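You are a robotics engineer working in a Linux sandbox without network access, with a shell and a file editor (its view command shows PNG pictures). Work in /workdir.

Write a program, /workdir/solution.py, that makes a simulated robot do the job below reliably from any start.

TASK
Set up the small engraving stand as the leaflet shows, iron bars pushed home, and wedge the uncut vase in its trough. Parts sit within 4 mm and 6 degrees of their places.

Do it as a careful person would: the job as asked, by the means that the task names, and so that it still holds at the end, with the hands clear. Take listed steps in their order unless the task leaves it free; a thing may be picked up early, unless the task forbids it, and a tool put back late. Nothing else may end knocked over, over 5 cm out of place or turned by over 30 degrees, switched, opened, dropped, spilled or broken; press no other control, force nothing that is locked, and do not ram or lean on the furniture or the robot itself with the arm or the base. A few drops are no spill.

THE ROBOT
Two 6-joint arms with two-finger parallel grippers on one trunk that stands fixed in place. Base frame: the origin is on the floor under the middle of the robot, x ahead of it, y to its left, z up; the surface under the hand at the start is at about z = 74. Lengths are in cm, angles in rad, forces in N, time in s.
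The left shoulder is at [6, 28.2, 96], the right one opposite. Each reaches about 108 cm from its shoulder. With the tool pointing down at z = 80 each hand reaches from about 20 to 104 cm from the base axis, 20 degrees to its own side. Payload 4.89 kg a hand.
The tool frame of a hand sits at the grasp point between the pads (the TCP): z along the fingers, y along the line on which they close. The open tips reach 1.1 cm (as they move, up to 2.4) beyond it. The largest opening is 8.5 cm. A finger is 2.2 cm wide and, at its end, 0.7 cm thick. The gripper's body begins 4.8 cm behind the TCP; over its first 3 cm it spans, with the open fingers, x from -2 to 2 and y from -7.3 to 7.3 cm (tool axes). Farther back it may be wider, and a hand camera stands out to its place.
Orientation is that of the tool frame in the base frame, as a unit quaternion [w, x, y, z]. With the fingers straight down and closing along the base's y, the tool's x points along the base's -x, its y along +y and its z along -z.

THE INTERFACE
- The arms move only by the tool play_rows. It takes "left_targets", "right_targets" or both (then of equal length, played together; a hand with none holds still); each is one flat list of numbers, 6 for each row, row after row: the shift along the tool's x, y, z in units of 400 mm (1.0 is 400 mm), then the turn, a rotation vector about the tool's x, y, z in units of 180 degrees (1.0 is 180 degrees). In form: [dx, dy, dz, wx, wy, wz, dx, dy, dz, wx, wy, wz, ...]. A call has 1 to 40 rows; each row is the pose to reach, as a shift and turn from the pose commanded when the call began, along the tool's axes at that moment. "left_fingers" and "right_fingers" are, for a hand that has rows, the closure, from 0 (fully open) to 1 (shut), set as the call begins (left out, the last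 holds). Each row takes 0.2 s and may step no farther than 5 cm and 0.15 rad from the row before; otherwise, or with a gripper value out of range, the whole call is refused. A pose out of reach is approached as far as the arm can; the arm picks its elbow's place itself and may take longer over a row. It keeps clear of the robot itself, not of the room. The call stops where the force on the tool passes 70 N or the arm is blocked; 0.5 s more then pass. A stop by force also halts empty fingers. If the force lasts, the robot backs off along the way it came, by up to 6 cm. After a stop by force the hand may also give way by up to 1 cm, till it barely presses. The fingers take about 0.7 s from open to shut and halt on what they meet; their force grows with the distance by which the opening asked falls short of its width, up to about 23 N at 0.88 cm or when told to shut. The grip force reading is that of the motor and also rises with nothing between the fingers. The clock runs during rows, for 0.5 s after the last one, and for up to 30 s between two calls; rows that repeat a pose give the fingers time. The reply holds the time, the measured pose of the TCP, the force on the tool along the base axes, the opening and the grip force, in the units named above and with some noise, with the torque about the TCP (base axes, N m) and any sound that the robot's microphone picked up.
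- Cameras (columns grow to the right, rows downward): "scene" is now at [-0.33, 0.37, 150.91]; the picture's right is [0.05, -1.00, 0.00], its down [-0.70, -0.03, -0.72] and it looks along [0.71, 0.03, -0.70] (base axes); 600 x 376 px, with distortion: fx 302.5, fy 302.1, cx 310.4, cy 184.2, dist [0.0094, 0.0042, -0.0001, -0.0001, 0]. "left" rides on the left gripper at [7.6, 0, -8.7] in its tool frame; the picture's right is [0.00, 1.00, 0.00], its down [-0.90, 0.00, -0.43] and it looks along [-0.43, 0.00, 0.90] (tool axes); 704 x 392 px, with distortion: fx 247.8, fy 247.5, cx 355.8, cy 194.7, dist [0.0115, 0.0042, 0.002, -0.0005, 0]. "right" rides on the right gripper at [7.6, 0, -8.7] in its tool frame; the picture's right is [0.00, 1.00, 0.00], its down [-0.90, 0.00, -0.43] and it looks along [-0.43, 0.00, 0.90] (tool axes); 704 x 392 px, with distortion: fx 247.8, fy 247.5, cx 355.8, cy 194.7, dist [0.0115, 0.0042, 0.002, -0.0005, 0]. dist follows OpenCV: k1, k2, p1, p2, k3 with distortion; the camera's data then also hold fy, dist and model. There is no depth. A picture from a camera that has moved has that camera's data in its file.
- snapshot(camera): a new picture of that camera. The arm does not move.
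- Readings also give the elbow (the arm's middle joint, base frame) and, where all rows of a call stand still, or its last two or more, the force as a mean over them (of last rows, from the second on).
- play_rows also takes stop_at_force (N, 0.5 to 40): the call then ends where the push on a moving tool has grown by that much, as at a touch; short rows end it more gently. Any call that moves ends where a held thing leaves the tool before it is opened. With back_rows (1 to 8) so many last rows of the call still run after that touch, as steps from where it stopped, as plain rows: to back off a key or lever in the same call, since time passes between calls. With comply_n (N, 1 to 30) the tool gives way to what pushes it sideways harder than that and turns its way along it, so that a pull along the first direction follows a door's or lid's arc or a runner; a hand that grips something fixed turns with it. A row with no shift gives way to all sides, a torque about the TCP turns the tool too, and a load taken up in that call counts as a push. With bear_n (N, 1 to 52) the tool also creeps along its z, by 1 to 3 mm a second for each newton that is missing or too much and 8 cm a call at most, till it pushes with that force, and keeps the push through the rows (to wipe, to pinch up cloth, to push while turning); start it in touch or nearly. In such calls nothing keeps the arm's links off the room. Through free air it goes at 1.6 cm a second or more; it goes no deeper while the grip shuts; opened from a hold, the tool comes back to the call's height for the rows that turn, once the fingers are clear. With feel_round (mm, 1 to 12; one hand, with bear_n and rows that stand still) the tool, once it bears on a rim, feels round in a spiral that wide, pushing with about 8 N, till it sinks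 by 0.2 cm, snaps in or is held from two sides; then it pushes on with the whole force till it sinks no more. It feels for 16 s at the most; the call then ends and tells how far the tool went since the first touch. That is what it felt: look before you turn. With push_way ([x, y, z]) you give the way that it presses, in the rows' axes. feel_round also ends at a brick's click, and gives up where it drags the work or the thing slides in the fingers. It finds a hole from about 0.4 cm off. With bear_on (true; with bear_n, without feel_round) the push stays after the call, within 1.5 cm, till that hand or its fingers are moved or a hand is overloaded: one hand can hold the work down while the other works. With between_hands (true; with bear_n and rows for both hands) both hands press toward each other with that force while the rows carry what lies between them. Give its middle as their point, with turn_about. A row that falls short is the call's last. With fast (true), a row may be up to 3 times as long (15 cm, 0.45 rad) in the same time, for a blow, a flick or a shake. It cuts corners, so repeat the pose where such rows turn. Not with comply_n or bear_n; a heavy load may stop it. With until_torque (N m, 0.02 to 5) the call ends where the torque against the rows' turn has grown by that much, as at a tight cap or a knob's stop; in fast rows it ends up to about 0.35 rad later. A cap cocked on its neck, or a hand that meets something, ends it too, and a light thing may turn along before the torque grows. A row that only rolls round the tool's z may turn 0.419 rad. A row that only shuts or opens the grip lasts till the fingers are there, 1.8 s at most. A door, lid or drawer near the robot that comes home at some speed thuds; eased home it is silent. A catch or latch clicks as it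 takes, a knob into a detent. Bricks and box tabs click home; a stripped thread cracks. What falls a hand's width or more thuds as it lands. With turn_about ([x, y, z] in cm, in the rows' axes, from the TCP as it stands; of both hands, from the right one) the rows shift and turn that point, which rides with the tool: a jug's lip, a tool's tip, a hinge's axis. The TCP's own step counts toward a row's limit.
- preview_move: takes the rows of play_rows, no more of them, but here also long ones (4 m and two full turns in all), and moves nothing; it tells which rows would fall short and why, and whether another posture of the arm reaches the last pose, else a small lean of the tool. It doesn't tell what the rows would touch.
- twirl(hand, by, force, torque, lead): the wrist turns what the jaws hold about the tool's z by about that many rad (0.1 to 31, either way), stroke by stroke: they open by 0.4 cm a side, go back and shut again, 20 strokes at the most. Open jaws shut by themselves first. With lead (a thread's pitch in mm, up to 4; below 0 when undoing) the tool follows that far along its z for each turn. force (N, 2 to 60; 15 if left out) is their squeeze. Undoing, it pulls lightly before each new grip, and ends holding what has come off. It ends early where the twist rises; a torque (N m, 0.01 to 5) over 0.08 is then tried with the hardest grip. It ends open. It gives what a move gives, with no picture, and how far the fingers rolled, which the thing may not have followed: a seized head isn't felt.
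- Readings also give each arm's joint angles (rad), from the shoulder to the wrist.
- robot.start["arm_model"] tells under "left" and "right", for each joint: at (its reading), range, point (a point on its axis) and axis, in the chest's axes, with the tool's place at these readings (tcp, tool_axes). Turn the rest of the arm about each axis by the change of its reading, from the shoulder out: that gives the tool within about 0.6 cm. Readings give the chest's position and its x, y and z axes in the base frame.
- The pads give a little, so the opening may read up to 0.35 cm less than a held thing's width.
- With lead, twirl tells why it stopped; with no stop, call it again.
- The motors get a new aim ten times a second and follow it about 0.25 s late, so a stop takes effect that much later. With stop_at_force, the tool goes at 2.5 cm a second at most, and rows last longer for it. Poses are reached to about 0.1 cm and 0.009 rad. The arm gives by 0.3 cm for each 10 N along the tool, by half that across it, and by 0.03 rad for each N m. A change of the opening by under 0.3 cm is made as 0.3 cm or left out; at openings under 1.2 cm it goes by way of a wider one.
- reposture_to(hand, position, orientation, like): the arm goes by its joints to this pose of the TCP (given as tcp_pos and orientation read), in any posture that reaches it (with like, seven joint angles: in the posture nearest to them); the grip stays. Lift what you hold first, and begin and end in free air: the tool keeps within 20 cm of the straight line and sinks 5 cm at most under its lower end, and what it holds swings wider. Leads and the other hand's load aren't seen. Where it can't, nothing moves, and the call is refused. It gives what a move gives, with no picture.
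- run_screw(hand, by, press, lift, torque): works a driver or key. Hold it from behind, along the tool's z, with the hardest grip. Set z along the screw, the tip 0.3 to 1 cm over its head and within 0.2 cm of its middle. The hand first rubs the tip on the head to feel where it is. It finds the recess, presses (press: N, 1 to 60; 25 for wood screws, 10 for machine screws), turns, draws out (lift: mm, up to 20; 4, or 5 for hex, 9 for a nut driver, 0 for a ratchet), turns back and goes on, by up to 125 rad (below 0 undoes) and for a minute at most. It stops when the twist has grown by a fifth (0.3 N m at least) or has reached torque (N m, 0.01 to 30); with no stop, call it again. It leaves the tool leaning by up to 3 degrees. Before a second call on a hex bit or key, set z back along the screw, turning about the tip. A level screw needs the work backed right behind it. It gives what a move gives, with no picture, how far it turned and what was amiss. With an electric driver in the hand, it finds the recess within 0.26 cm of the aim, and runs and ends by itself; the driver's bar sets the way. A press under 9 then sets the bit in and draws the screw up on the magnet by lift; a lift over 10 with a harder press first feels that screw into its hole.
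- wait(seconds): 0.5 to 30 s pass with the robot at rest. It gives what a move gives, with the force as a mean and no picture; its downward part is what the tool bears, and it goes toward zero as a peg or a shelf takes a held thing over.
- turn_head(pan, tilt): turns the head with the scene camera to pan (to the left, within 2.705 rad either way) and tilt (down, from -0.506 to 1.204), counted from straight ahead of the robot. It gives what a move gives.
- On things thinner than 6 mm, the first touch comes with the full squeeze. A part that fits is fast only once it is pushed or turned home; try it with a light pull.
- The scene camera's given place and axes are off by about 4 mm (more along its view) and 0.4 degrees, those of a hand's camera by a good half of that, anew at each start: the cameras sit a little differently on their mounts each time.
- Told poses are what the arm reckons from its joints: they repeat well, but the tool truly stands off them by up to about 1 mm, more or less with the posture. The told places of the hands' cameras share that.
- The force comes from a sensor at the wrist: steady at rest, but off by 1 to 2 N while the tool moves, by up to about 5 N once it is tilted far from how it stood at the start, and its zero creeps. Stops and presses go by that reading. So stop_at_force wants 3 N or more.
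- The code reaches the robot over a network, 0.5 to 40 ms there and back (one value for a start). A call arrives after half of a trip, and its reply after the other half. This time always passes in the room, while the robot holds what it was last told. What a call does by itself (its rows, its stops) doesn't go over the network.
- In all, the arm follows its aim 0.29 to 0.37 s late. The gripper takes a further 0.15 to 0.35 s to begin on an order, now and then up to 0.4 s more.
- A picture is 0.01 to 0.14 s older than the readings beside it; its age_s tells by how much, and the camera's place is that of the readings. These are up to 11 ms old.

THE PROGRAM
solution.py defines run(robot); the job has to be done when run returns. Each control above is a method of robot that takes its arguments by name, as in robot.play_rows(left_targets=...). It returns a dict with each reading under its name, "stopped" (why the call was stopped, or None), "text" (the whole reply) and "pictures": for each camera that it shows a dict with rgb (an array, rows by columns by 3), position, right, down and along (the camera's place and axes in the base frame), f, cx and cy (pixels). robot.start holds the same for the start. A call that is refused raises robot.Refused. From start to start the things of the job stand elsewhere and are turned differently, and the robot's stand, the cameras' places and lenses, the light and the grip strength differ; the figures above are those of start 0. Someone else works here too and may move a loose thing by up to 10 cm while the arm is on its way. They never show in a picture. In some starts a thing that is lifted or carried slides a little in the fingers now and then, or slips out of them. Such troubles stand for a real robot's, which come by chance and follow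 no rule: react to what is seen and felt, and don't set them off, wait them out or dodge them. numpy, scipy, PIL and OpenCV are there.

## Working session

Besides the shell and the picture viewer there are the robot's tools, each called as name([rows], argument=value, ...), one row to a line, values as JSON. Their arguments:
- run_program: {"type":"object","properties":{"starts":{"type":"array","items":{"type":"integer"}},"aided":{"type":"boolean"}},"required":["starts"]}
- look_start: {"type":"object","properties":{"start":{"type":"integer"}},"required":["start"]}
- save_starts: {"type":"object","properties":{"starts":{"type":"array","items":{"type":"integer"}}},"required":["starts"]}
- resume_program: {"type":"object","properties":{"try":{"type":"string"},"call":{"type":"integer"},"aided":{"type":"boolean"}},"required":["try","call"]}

Start 0 reads:
time: 0.0
left_tcp_pos: [66.06, 28.56, 100.58]
left_orientation: [0.0, -0.001, 1.0, -0.001]
left_ft_force: [0.0, 0.0, 0.0]
left_wrist_torque: [0.0, 0.0, 0.0]
left_finger_gap: 8.51
left_grasp_force: 0.0
left_joint angles: [0.002, 0.304, 0.0, 1.573, 1.876, 1.569, 0.002]
left_elbow: [18.7, 41.3, 136.61]
right_tcp_pos: [57.51, -18.1, 99.6]
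right_orientation: [0.0, -0.001, 1.0, 0.0]
right_ft_force: [0.0, 0.0, 0.0]
right_wrist_torque: [0.0, 0.0, 0.0]
right_finger_gap: 8.51
right_grasp_force: 0.2
right_joint angles: [0.195, 0.201, 0.0, 1.731, 1.93, 1.571, 0.195]
right_elbow: [14.19, -39.7, 137.6]
chest position: [0.0, -0.01, 96.0]
chest axes: [[1.0, 0.0004, 0.0], [-0.0004, 1.0, 0.0], [0.0, 0.0, 1.0]]
head pan, tilt: [0.045, 0.773]
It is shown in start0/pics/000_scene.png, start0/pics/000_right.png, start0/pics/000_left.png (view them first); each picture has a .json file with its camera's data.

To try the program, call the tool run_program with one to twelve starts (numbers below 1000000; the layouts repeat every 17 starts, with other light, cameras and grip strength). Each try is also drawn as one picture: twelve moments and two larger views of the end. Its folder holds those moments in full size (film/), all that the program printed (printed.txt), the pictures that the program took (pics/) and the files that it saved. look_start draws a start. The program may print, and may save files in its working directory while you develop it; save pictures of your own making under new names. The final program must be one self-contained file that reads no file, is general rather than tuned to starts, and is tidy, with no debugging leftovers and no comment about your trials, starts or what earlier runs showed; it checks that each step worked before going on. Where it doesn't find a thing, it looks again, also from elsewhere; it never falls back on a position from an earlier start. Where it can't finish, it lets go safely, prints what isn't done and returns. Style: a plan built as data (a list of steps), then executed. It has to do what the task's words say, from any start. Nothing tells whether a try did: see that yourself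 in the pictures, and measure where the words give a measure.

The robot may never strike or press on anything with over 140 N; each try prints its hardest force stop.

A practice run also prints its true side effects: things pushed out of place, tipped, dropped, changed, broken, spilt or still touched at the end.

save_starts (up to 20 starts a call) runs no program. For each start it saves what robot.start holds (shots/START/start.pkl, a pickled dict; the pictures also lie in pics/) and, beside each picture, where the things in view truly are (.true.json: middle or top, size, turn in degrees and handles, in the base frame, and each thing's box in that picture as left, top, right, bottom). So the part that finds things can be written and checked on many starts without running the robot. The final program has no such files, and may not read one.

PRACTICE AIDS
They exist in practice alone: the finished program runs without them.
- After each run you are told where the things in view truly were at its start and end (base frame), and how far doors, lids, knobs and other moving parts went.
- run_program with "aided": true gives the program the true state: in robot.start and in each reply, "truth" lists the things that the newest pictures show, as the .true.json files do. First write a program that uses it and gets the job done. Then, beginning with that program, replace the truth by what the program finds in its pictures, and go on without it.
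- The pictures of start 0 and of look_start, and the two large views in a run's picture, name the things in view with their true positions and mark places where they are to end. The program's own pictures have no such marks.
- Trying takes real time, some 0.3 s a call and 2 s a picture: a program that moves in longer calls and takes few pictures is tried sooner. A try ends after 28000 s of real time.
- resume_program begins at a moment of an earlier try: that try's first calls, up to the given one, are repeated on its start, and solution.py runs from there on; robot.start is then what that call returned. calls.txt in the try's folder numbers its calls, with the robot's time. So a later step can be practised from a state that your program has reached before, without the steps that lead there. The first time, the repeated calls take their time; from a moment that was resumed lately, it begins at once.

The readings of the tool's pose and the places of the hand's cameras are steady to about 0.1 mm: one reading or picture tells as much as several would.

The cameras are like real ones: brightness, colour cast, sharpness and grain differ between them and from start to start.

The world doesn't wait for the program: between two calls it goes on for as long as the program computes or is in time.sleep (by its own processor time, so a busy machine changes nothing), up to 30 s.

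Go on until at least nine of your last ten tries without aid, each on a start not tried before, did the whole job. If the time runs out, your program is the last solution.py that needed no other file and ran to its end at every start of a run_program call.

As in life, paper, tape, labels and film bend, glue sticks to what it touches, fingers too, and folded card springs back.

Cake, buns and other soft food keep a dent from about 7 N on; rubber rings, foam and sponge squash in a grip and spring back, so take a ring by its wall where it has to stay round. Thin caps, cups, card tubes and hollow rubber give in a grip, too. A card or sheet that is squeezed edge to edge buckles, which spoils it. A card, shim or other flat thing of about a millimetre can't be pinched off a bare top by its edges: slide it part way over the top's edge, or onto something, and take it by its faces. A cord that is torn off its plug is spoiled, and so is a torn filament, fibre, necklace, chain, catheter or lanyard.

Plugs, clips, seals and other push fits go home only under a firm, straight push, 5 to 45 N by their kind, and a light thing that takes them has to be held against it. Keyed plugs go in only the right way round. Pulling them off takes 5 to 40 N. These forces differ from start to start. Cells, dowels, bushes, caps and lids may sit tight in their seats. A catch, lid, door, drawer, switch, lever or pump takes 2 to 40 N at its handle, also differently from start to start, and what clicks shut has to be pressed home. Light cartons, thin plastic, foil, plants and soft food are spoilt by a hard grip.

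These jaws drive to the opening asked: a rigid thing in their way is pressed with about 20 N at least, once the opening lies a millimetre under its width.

```bash
cd /workdir; ls -laR . | head -50; cat start0/pics/*.json; nproc; python3 -V
```

```text
.:
total 16
drwxr-xr-x  4 agent agent 4096 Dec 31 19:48 .
drwxr-xr-x 22 root  root  4096 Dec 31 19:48 ..
drwxr-xr-x  2 agent agent 4096 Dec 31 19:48 pics
drwxr-xr-x  3 agent agent 4096 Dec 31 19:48 start0

./pics:
total 8
drwxr-xr-x 2 agent agent 4096 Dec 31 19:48 .
drwxr-xr-x 4 agent agent 4096 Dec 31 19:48 ..

./start0:
total 12
drwxr-xr-x 3 agent agent 4096 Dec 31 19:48 .
drwxr-xr-x 4 agent agent 4096 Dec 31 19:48 ..
drwxr-xr-x 2 agent agent 4096 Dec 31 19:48 pics

./start0/pics:
total 988
drwxr-xr-x 2 agent agent   4096 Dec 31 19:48 .
drwxr-xr-x 3 agent agent   4096 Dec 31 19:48 ..
-rw-r--r-- 1 agent agent    269 Jan  1  1970 000_left.json
-rw-r--r-- 1 agent agent 328829 Jan  1  1970 000_left.png
-rw-r--r-- 1 agent agent    269 Jan  1  1970 000_right.json
-rw-r--r-- 1 agent agent 323782 Jan  1  1970 000_right.png
-rw-r--r-- 1 agent agent    273 Jan  1  1970 000_scene.json
-rw-r--r-- 1 agent agent 331709 Jan  1  1970 000_scene.png
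{"position": [58.51, 28.51, 109.2], "right": [0.0006, 1.0, -0.0004], "down": [0.9019, -0.0005, 0.432], "along": [0.432, -0.0007, -0.9019], "f": 247.8, "cx": 355.8, "cy": 194.7, "fy": 247.5, "dist": [0.0115, 0.0042, 0.002, -0.0005, 0], "model": "radial", "age_s": 0.041}{"position": [49.95, -18.18, 108.17], "right": [0.0006, 1.0, 0.001], "down": [0.9021, -0.001, 0.4316], "along": [0.4316, 0.0007, -0.9021], "f": 247.8, "cx": 355.8, "cy": 194.7, "fy": 247.5, "dist": [0.0115, 0.0042, 0.002, -0.0005, 0], "model": "radial", "age_s": 0.024}{"position": [-0.33, 0.37, 150.91], "right": [0.0452, -0.999, 0.0], "down": [-0.6981, -0.0316, -0.7153], "along": [0.7145, 0.0323, -0.6989], "f": 302.5, "cx": 310.4, "cy": 184.2, "fy": 302.1, "dist": [0.0094, 0.0042, -0.0001, -0.0001, 0], "model": "radial", "age_s": 0.035}2
Python 3.13.15
```

View /workdir/start0/pics/000_scene.png

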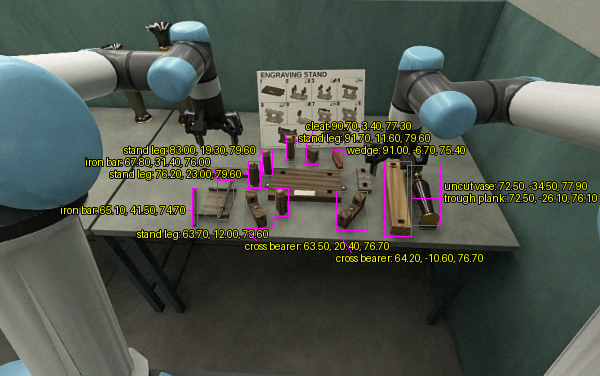

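View /workdir/start0/pics/000_right.png

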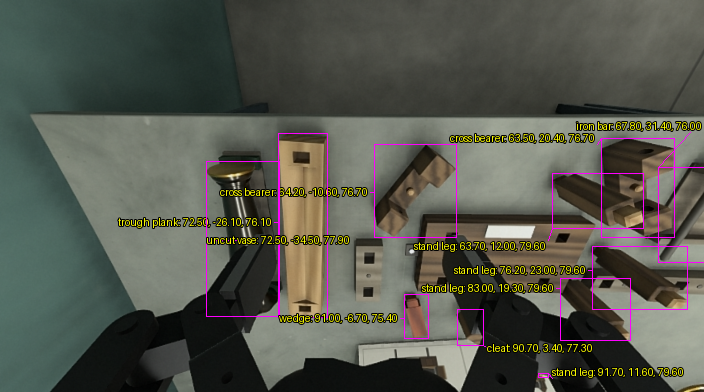

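View /workdir/start0/pics/000_left.png

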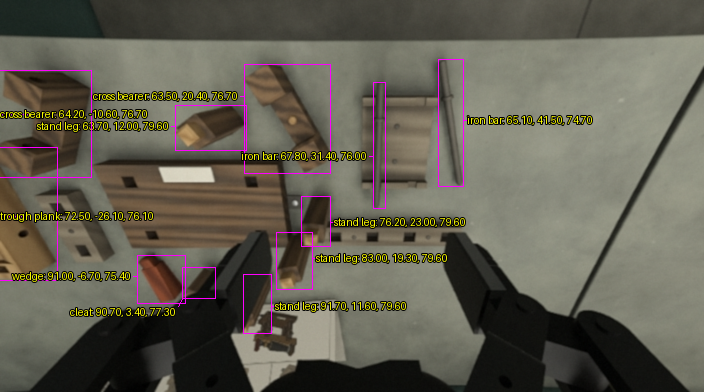

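save_starts(starts=[0,1,2,3,4,5,6,7,8,9,10,11,12,13,14,15,16])

```text
shots/0: start.pkl, pics/000_scene.true.json, pics/000_right.true.json, pics/000_left.true.json
shots/1: start.pkl, pics/000_scene.true.json, pics/000_right.true.json, pics/000_left.true.json
shots/2: start.pkl, pics/000_scene.true.json, pics/000_right.true.json, pics/000_left.true.json
shots/3: start.pkl, pics/000_scene.true.json, pics/000_right.true.json, pics/000_left.true.json
shots/4: start.pkl, pics/000_scene.true.json, pics/000_right.true.json, pics/000_left.true.json
shots/5: start.pkl, pics/000_scene.true.json, pics/000_right.true.json, pics/000_left.true.json
shots/6: start.pkl, pics/000_scene.true.json, pics/000_right.true.json, pics/000_left.true.json
shots/7: start.pkl, pics/000_scene.true.json, pics/000_right.true.json, pics/000_left.true.json
shots/8: start.pkl, pics/000_scene.true.json, pics/000_right.true.json, pics/000_left.true.json
shots/9: start.pkl, pics/000_scene.true.json, pics/000_right.true.json, pics/000_left.true.json
shots/10: start.pkl, pics/000_scene.true.json, pics/000_right.true.json, pics/000_left.true.json
shots/11: start.pkl, pics/000_scene.true.json, pics/000_right.true.json, pics/000_left.true.json
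shots/12: start.pkl, pics/000_scene.true.json, pics/000_right.true.json, pics/000_left.true.json
shots/13: start.pkl, pics/000_scene.true.json, pics/000_right.true.json, pics/000_left.true.json
shots/14: start.pkl, pics/000_scene.true.json, pics/000_right.true.json, pics/000_left.true.json
shots/15: start.pkl, pics/000_scene.true.json, pics/000_right.true.json, pics/000_left.true.json
shots/16: start.pkl, pics/000_scene.true.json, pics/000_right.true.json, pics/000_left.true.json
```

look_start(start=1)

```text
time: 0.0
left_tcp_pos: [54.49, 26.3, 100.88]
left_orientation: [0.0, 0.0, 1.0, 0.0]
left_ft_force: [0.0, 0.0, 0.0]
left_wrist_torque: [0.0, 0.0, 0.0]
left_finger_gap: 8.53
left_grasp_force: 0.0
left_joint angles: [0.047, 0.054, 0.0, 1.864, 1.918, 1.571, 0.049]
left_elbow: [8.29, 41.2, 138.41]
right_tcp_pos: [63.7, -33.58, 105.71]
right_orientation: [0.0, -0.001, 1.0, 0.0]
right_ft_force: [0.0, 0.0, 0.0]
right_wrist_torque: [0.0, 0.0, 0.0]
right_finger_gap: 8.53
right_grasp_force: 0.0
right_joint angles: [-0.087, 0.197, 0.0, 1.574, 1.772, 1.571, -0.087]
right_elbow: [14.3, -42.0, 137.71]
chest position: [0.0, -0.0, 96.01]
chest axes: [[1.0, 0.0004, 0.0], [-0.0004, 1.0, 0.0], [0.0, 0.0, 1.0]]
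head pan, tilt: [-0.152, 0.88]
pictures: runs/002_start1/pics/000_scene.png, runs/002_start1/pics/000_right.png, runs/002_start1/pics/000_left.png
```

```bash
cd /workdir; ls -R shots/0 runs; cat shots/0/pics/000_scene.true.json; echo; python3 -c "
import pickle
d=pickle.load(open('shots/0/start.pkl','rb'))
for k,v in d.items():
    if k=='pictures':
        for c,p in v.items(): print(c,{a:(b.shape if hasattr(b,'shape') else b) for a,b in p.items()})
    else: print(k,repr(v))
"
```

```text
runs:
002_start1

runs/002_start1:
pics

runs/002_start1/pics:
000_left.json
000_left.png
000_right.json
000_right.png
000_scene.json
000_scene.png

shots/0:
pics
start.pkl

shots/0/pics:
000_left.json
000_left.png
000_left.true.json
000_right.json
000_right.png
000_right.true.json
000_scene.json
000_scene.png
000_scene.true.json
{"time_s": 0.0, "things": [{"name": "stand leg", "centre": [91.7, 11.6, 79.6], "size": [2.8, 2.8, 11.2], "yaw": -1.0, "tilt": 0, "foot_top_z": [74.0, 85.2], "box": [286, 135, 295, 161]}, {"name": "stand leg", "centre": [63.7, 12.0, 79.6], "size": [2.8, 2.8, 11.2], "yaw": 122.0, "tilt": 0, "foot_top_z": [74.0, 85.2], "box": [275, 188, 288, 216]}, {"name": "stand leg", "centre": [83.0, 19.3, 79.6], "size": [2.8, 2.8, 11.2], "yaw": 101.0, "tilt": 0, "foot_top_z": [74.0, 85.2], "box": [262, 149, 272, 175]}, {"name": "stand leg", "centre": [76.2, 23.0, 79.6], "size": [2.8, 2.8, 11.2], "yaw": 86.0, "tilt": 0, "foot_top_z": [74.0, 85.2], "box": [248, 161, 260, 187]}, {"name": "cross bearer", "centre": [63.5, 20.4, 76.7], "size": [3.2, 12.4, 5.4], "yaw": -63.0, "tilt": 0, "foot_top_z": [74.0, 79.4], "box": [245, 188, 267, 228]}, {"name": "cross bearer", "centre": [64.2, -10.6, 76.7], "size": [3.2, 12.4, 5.4], "yaw": 56.0, "tilt": 0, "foot_top_z": [74.0, 79.4], "box":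 [336, 191, 367, 230]}, {"name": "trough plank", "centre": [72.5, -26.1, 76.1], "size": [31.2, 5.6, 4.2], "yaw": -4.0, "tilt": 0, "foot_top_z": [74.0, 78.2], "box": [384, 161, 411, 236]}, {"name": "iron bar", "centre": [65.1, 41.5, 74.7], "size": [1.6, 17.5, 1.6], "yaw": -72.0, "tilt": 1, "foot_top_z": [73.7, 75.7], "box": [192, 188, 197, 227]}, {"name": "iron bar", "centre": [67.8, 31.4, 76.0], "size": [1.6, 17.5, 1.6], "yaw": -90.0, "tilt": 0, "foot_top_z": [75.2, 76.8], "box": [217, 180, 233, 219]}, {"name": "cleat", "centre": [90.7, 3.4, 77.3], "size": [2.4, 4.8, 6.6], "yaw": 145.0, "tilt": 0, "foot_top_z": [74.0, 80.6], "box": [306, 145, 319, 164]}, {"name": "uncut vase", "centre": [72.5, -34.5, 77.9], "size": [5.9, 5.9, 24.1], "yaw": -90.0, "tilt": 90, "foot_top_z": [74.9, 80.9], "box": [407, 165, 440, 225]}, {"name": "wedge", "centre": [91.0, -6.7, 75.4], "size": [2.8, 2.8, 8.8], "yaw": 15.0, "tilt": 90, "foot_top_z": [74.0, 76.8], "box": [331, 150, 343, 169]}]}
stopped None
text 'time: 0.0\nleft_tcp_pos: [66.06, 28.56, 100.58]\nleft_orientation: [0.0, -0.001, 1.0, -0.001]\nleft_ft_force: [0.0, 0.0, 0.0]\nleft_wrist_torque: [0.0, 0.0, 0.0]\nleft_finger_gap: 8.51\nleft_grasp_force: 0.0\nleft_joint angles: [0.002, 0.304, 0.0, 1.573, 1.876, 1.569, 0.002]\nleft_elbow: [18.7, 41.3, 136.61]\nright_tcp_pos: [57.51, -18.1, 99.6]\nright_orientation: [0.0, -0.001, 1.0, 0.0]\nright_ft_force: [0.0, 0.0, 0.0]\nright_wrist_torque: [0.0, 0.0, 0.0]\nright_finger_gap: 8.51\nright_grasp_force: 0.2\nright_joint angles: [0.195, 0.201, 0.0, 1.731, 1.93, 1.571, 0.195]\nright_elbow: [14.19, -39.7, 137.6]\nchest position: [0.0, -0.01, 96.0]\nchest axes: [[1.0, 0.0004, 0.0], [-0.0004, 1.0, 0.0], [0.0, 0.0, 1.0]]\nhead pan, tilt: [0.045, 0.773]'
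time 0.0
left_tcp_pos [66.06, 28.56, 100.58]
left_orientation [0.0, -0.001, 1.0, -0.001]
left_ft_force [0.0, 0.0, 0.0]
left_wrist_torque [0.0, 0.0, 0.0]
left_finger_gap 8.51
left_grasp_force 0.0
left_joint angles [0.002, 0.304, 0.0, 1.573, 1.876, 1.569, 0.002]
left_elbow [18.7, 41.3, 136.61]
right_tcp_pos [57.51, -18.1, 99.6]
right_orientation [0.0, -0.001, 1.0, 0.0]
right_ft_force [0.0, 0.0, 0.0]
right_wrist_torque [0.0, 0.0, 0.0]
right_finger_gap 8.51
right_grasp_force 0.2
right_joint angles [0.195, 0.201, 0.0, 1.731, 1.93, 1.571, 0.195]
right_elbow [14.19, -39.7, 137.6]
chest position [0.0, -0.01, 96.0]
chest axes [[1.0, 0.0004, 0.0], [-0.0004, 1.0, 0.0], [0.0, 0.0, 1.0]]
head pan, tilt [0.045, 0.773]
scene {'position': (3,), 'right': (3,), 'down': (3,), 'along': (3,), 'f': 302.5, 'cx': 310.4, 'cy': 184.2, 'fy': 302.1, 'dist': (5,), 'model': 'radial', 'age_s': 0.035, 'rgb': (376, 600, 3)}
right {'position': (3,), 'right': (3,), 'down': (3,), 'along': (3,), 'f': 247.8, 'cx': 355.8, 'cy': 194.7, 'fy': 247.5, 'dist': (5,), 'model': 'radial', 'age_s': 0.024, 'rgb': (392, 704, 3)}
left {'position': (3,), 'right': (3,), 'down': (3,), 'along': (3,), 'f': 247.8, 'cx': 355.8, 'cy': 194.7, 'fy': 247.5, 'dist': (5,), 'model': 'radial', 'age_s': 0.041, 'rgb': (392, 704, 3)}
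arm_model {'left': {'at': [0.00105, 0.30404, 0.0, 1.57202, 1.87588, 1.56992, 0.00157], 'range': [[-2.96706, 2.96706], [-1.65806, 1.95477], [0.0, 0.0], [0.03491, 2.86234], [-1.15192, 4.76475], [-2.96706, 2.96706], [-3.05433, 3.05433]], 'point': [[6.0, 42.0, 0.0], [5.99, 28.2, 0.0], [5.99, 28.2, 0.0], [18.72, 41.29, 40.55], [56.11, 41.25, 28.77], [56.1, 28.55, 28.77], [66.09, 28.53, 18.77]], 'axis': [[0.0, 0.0, -1.0], [0.0011, 1.0, 0.0], [0.0, 0.0, 0.0], [0.0011, 1.0, 0.0], [-0.0011, -1.0, 0.0], [1.0, -0.0011, -0.0002], [0.0002, 0.0009, 1.0]], 'slides': [False, False, False, False, False, False, False], 'tcp': [66.09, 28.51, 4.56], 'tool_axes': [[-1.0, -0.0006, 0.0002], [-0.0006, 1.0, -0.0009], [-0.0002, -0.0009, -1.0]]}, 'right': {'at': [0.19548, 0.20089, 0.0, 1.73049, 1.93103, 1.56992, 0.19495], 'range': [[-2.96706, 2.96706], [-1.65806, 1.95477], [0.0, 0.0], [0.03491, 2.86234], [-1.15192, 4.76475], [-2.96706, 2.96706], [-3.05433, 3.05433]], 'point': [[6.0, -42.0, 0.0], [3.32, -28.46, 0.0], [3.32, -28.46, 0.0], [14.18, -39.67, 41.64], [50.16, -32.54, 27.81], [47.7, -20.08, 27.81], [57.5, -18.13, 17.81]], 'axis': [[0.0, 0.0, 1.0], [-0.1943, 0.9809, 0.0], [0.0, 0.0, 0.0], [-0.1943, 0.9809, 0.0], [0.1943, -0.9809, 0.0], [-0.9809, -0.1943, 0.0004], [-0.0006, 0.0007, -1.0]], 'slides': [False, False, False, False, False, False, False], 'tcp': [57.49, -18.12, 3.6], 'tool_axes': [[-1.0, -0.0007, 0.0006], [-0.0007, 1.0, 0.0007], [-0.0006, 0.0007, -1.0]]}}
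```

View /workdir/runs/002_start1/pics/000_scene.png

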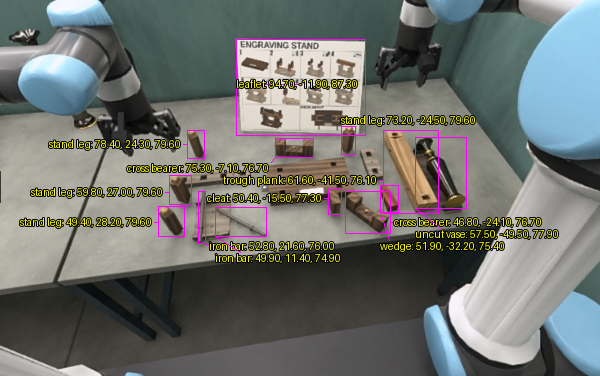

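```bash
cd /workdir; python3 -c "
import json,glob
for s in range(17):
    print('== start',s)
    seen={}
    for c in ['scene','left','right']:
        for t in json.load(open(f'shots/{s}/pics/000_{c}.true.json'))['things']:
            k=(t['name'],tuple(t.get('centre',t.get('top',[]))))
            seen[k]={a:b for a,b in t.items() if a not in('box','name')}
    if s<3:
        for k,v in sorted(seen.items()): print(k[0],v)
    else: print(sorted(set(k[0] for k in seen)), len(seen))
"
python3 -c "
from PIL import Image
import numpy as np
for part,rng in enumerate([range(0,6),range(6,12),range(12,17)]):
    W=Image.new('RGB',(1800,1692))
    for i,s in enumerate(rng):
        W.paste(Image.open(f'shots/{s}/pics/000_scene.png').resize((900,564),Image.LANCZOS),((i%2)*900,(i//2)*564))
    W.save(f'/tmp/m{part}.png')
"
```

```text
== start 0
cleat {'centre': [90.7, 3.4, 77.3], 'size': [2.4, 4.8, 6.6], 'yaw': 145.0, 'tilt': 0, 'foot_top_z': [74.0, 80.6]}
cross bearer {'centre': [63.5, 20.4, 76.7], 'size': [3.2, 12.4, 5.4], 'yaw': -63.0, 'tilt': 0, 'foot_top_z': [74.0, 79.4]}
cross bearer {'centre': [64.2, -10.6, 76.7], 'size': [3.2, 12.4, 5.4], 'yaw': 56.0, 'tilt': 0, 'foot_top_z': [74.0, 79.4]}
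iron bar {'centre': [65.1, 41.5, 74.7], 'size': [1.6, 17.5, 1.6], 'yaw': -72.0, 'tilt': 1, 'foot_top_z': [73.7, 75.7]}
iron bar {'centre': [67.8, 31.4, 76.0], 'size': [1.6, 17.5, 1.6], 'yaw': -90.0, 'tilt': 0, 'foot_top_z': [75.2, 76.8]}
stand leg {'centre': [63.7, 12.0, 79.6], 'size': [2.8, 2.8, 11.2], 'yaw': 122.0, 'tilt': 0, 'foot_top_z': [74.0, 85.2]}
stand leg {'centre': [76.2, 23.0, 79.6], 'size': [2.8, 2.8, 11.2], 'yaw': 86.0, 'tilt': 0, 'foot_top_z': [74.0, 85.2]}
stand leg {'centre': [83.0, 19.3, 79.6], 'size': [2.8, 2.8, 11.2], 'yaw': 101.0, 'tilt': 0, 'foot_top_z': [74.0, 85.2]}
stand leg {'centre': [91.7, 11.6, 79.6], 'size': [2.8, 2.8, 11.2], 'yaw': -1.0, 'tilt': 0, 'foot_top_z': [74.0, 85.2]}
trough plank {'centre': [72.5, -26.1, 76.1], 'size': [31.2, 5.6, 4.2], 'yaw': -4.0, 'tilt': 0, 'foot_top_z': [74.0, 78.2]}
uncut vase {'centre': [72.5, -34.5, 77.9], 'size': [5.9, 5.9, 24.1], 'yaw': -90.0, 'tilt': 90, 'foot_top_z': [74.9, 80.9]}
wedge {'centre': [91.0, -6.7, 75.4], 'size': [2.8, 2.8, 8.8], 'yaw': 15.0, 'tilt': 90, 'foot_top_z': [74.0, 76.8]}
== start 1
cleat {'centre': [50.4, -15.5, 77.3], 'size': [2.4, 4.8, 6.6], 'yaw': 94.0, 'tilt': 0, 'foot_top_z': [74.0, 80.6]}
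cross bearer {'centre': [46.8, -24.1, 76.7], 'size': [3.2, 12.4, 5.4], 'yaw': -53.0, 'tilt': 0, 'foot_top_z': [74.0, 79.4]}
cross bearer {'centre': [75.3, -7.1, 76.7], 'size': [3.2, 12.4, 5.4], 'yaw': -12.0, 'tilt': 0, 'foot_top_z': [74.0, 79.4]}
iron bar {'centre': [49.9, 11.4, 74.9], 'size': [1.6, 17.5, 1.6], 'yaw': -39.0, 'tilt': 1, 'foot_top_z': [73.9, 75.9]}
iron bar {'centre': [52.8, 21.6, 76.0], 'size': [1.6, 17.5, 1.6], 'yaw': -90.0, 'tilt': 0, 'foot_top_z': [75.2, 76.8]}
leaflet {'centre': [94.7, -11.9, 87.3], 'size': [42.0, 19.3, 26.5], 'yaw': -101.0, 'tilt': 0, 'foot_top_z': [74.0, 100.5]}
stand leg {'centre': [49.4, 28.2, 79.6], 'size': [2.8, 2.8, 11.2], 'yaw': 132.0, 'tilt': 0, 'foot_top_z': [74.0, 85.2]}
stand leg {'centre': [59.8, 27.0, 79.6], 'size': [2.8, 2.8, 11.2], 'yaw': 157.0, 'tilt': 0, 'foot_top_z': [74.0, 85.2]}
stand leg {'centre': [73.2, -24.5, 79.6], 'size': [2.8, 2.8, 11.2], 'yaw': -50.0, 'tilt': 0, 'foot_top_z': [74.0, 85.2]}
stand leg {'centre': [78.4, 24.3, 79.6], 'size': [2.8, 2.8, 11.2], 'yaw': 23.0, 'tilt': 0, 'foot_top_z': [74.0, 85.2]}
trough plank {'centre': [61.6, -41.5, 76.1], 'size': [31.2, 5.6, 4.2], 'yaw': 0.0, 'tilt': 0, 'foot_top_z': [74.0, 78.2]}
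uncut vase {'centre': [57.5, -49.5, 77.9], 'size': [5.9, 5.9, 24.1], 'yaw': -90.0, 'tilt': 90, 'foot_top_z': [74.9, 80.9]}
wedge {'centre': [51.9, -32.2, 75.4], 'size': [2.8, 2.8, 8.8], 'yaw': -178.0, 'tilt': 90, 'foot_top_z': [74.0, 76.8]}
== start 2
cleat {'centre': [77.5, 3.4, 77.3], 'size': [2.4, 4.8, 6.6], 'yaw': -12.0, 'tilt': 0, 'foot_top_z': [74.0, 80.6]}
cross bearer {'centre': [52.5, 13.2, 76.7], 'size': [3.2, 12.4, 5.4], 'yaw': 167.0, 'tilt': 0, 'foot_top_z': [74.0, 79.4]}
cross bearer {'centre': [57.6, -16.7, 76.7], 'size': [3.2, 12.4, 5.4], 'yaw': 105.0, 'tilt': 0, 'foot_top_z': [74.0, 79.4]}
iron bar {'centre': [46.7, 21.1, 74.7], 'size': [1.6, 17.5, 1.6], 'yaw': -178.0, 'tilt': 1, 'foot_top_z': [73.7, 75.7]}
iron bar {'centre': [69.0, 47.3, 74.7], 'size': [1.6, 17.5, 1.6], 'yaw': -94.0, 'tilt': 1, 'foot_top_z': [73.7, 75.7]}
stand leg {'centre': [54.6, 45.7, 79.6], 'size': [2.8, 2.8, 11.2], 'yaw': -126.0, 'tilt': 0, 'foot_top_z': [74.0, 85.2]}
stand leg {'centre': [61.9, 25.5, 79.6], 'size': [2.8, 2.8, 11.2], 'yaw': 106.0, 'tilt': 0, 'foot_top_z': [74.0, 85.2]}
stand leg {'centre': [76.7, 20.4, 79.6], 'size': [2.8, 2.8, 11.2], 'yaw': 134.0, 'tilt': 0, 'foot_top_z': [74.0, 85.2]}
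stand leg {'centre': [82.4, 39.9, 79.6], 'size': [2.8, 2.8, 11.2], 'yaw': 167.0, 'tilt': 0, 'foot_top_z': [74.0, 85.2]}
trough plank {'centre': [64.5, -24.8, 76.1], 'size': [31.2, 5.6, 4.2], 'yaw': 1.0, 'tilt': 0, 'foot_top_z': [74.0, 78.2]}
uncut vase {'centre': [62.5, -34.5, 77.9], 'size': [5.9, 5.9, 24.1], 'yaw': -90.0, 'tilt': 90, 'foot_top_z': [74.9, 80.9]}
wedge {'centre': [49.5, -3.2, 75.4], 'size': [2.8, 2.8, 8.8], 'yaw': 137.0, 'tilt': 90, 'foot_top_z': [74.0, 76.8]}
== start 3
['cleat', 'cross bearer', 'iron bar', 'stand leg', 'trough plank', 'uncut vase', 'wedge'] 12
== start 4
['cleat', 'cross bearer', 'iron bar', 'leaflet', 'stand leg', 'trough plank', 'uncut vase', 'wedge'] 13
== start 5
['cleat', 'cross bearer', 'iron bar', 'leaflet', 'polished show vase', 'stand leg', 'trough plank', 'uncut vase', 'wedge'] 14
== start 6
['cleat', 'cross bearer', 'iron bar', 'stand leg', 'trough plank', 'uncut vase', 'wedge'] 12
== start 7
['cleat', 'cross bearer', 'iron bar', 'stand leg', 'trough plank', 'uncut vase', 'wedge'] 12
== start 8
['cleat', 'cross bearer', 'iron bar', 'stand leg', 'trough plank', 'uncut vase', 'wedge'] 12
== start 9
['cleat', 'cross bearer', 'iron bar', 'stand leg', 'trough plank', 'uncut vase', 'wedge'] 12
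== start 10
['cleat', 'cross bearer', 'iron bar', 'stand leg', 'trough plank', 'uncut vase', 'wedge'] 12
== start 11
['cleat', 'cross bearer', 'iron bar', 'stand leg', 'trough plank', 'uncut vase', 'wedge'] 12
== start 12
['cleat', 'cross bearer', 'iron bar', 'stand leg', 'trough plank', 'uncut vase', 'wedge'] 12
== start 13
['cleat', 'cross bearer', 'iron bar', 'stand leg', 'trough plank', 'uncut vase', 'wedge'] 12
== start 14
['cleat', 'cross bearer', 'iron bar', 'leaflet', 'stand leg', 'trough plank', 'uncut vase', 'wedge'] 13
== start 15
['cleat', 'cross bearer', 'iron bar', 'stand leg', 'trough plank', 'uncut vase', 'wedge'] 12
== start 16
['cleat', 'cross bearer', 'iron bar', 'polished show vase', 'stand leg', 'trough plank', 'uncut vase', 'wedge'] 13
```

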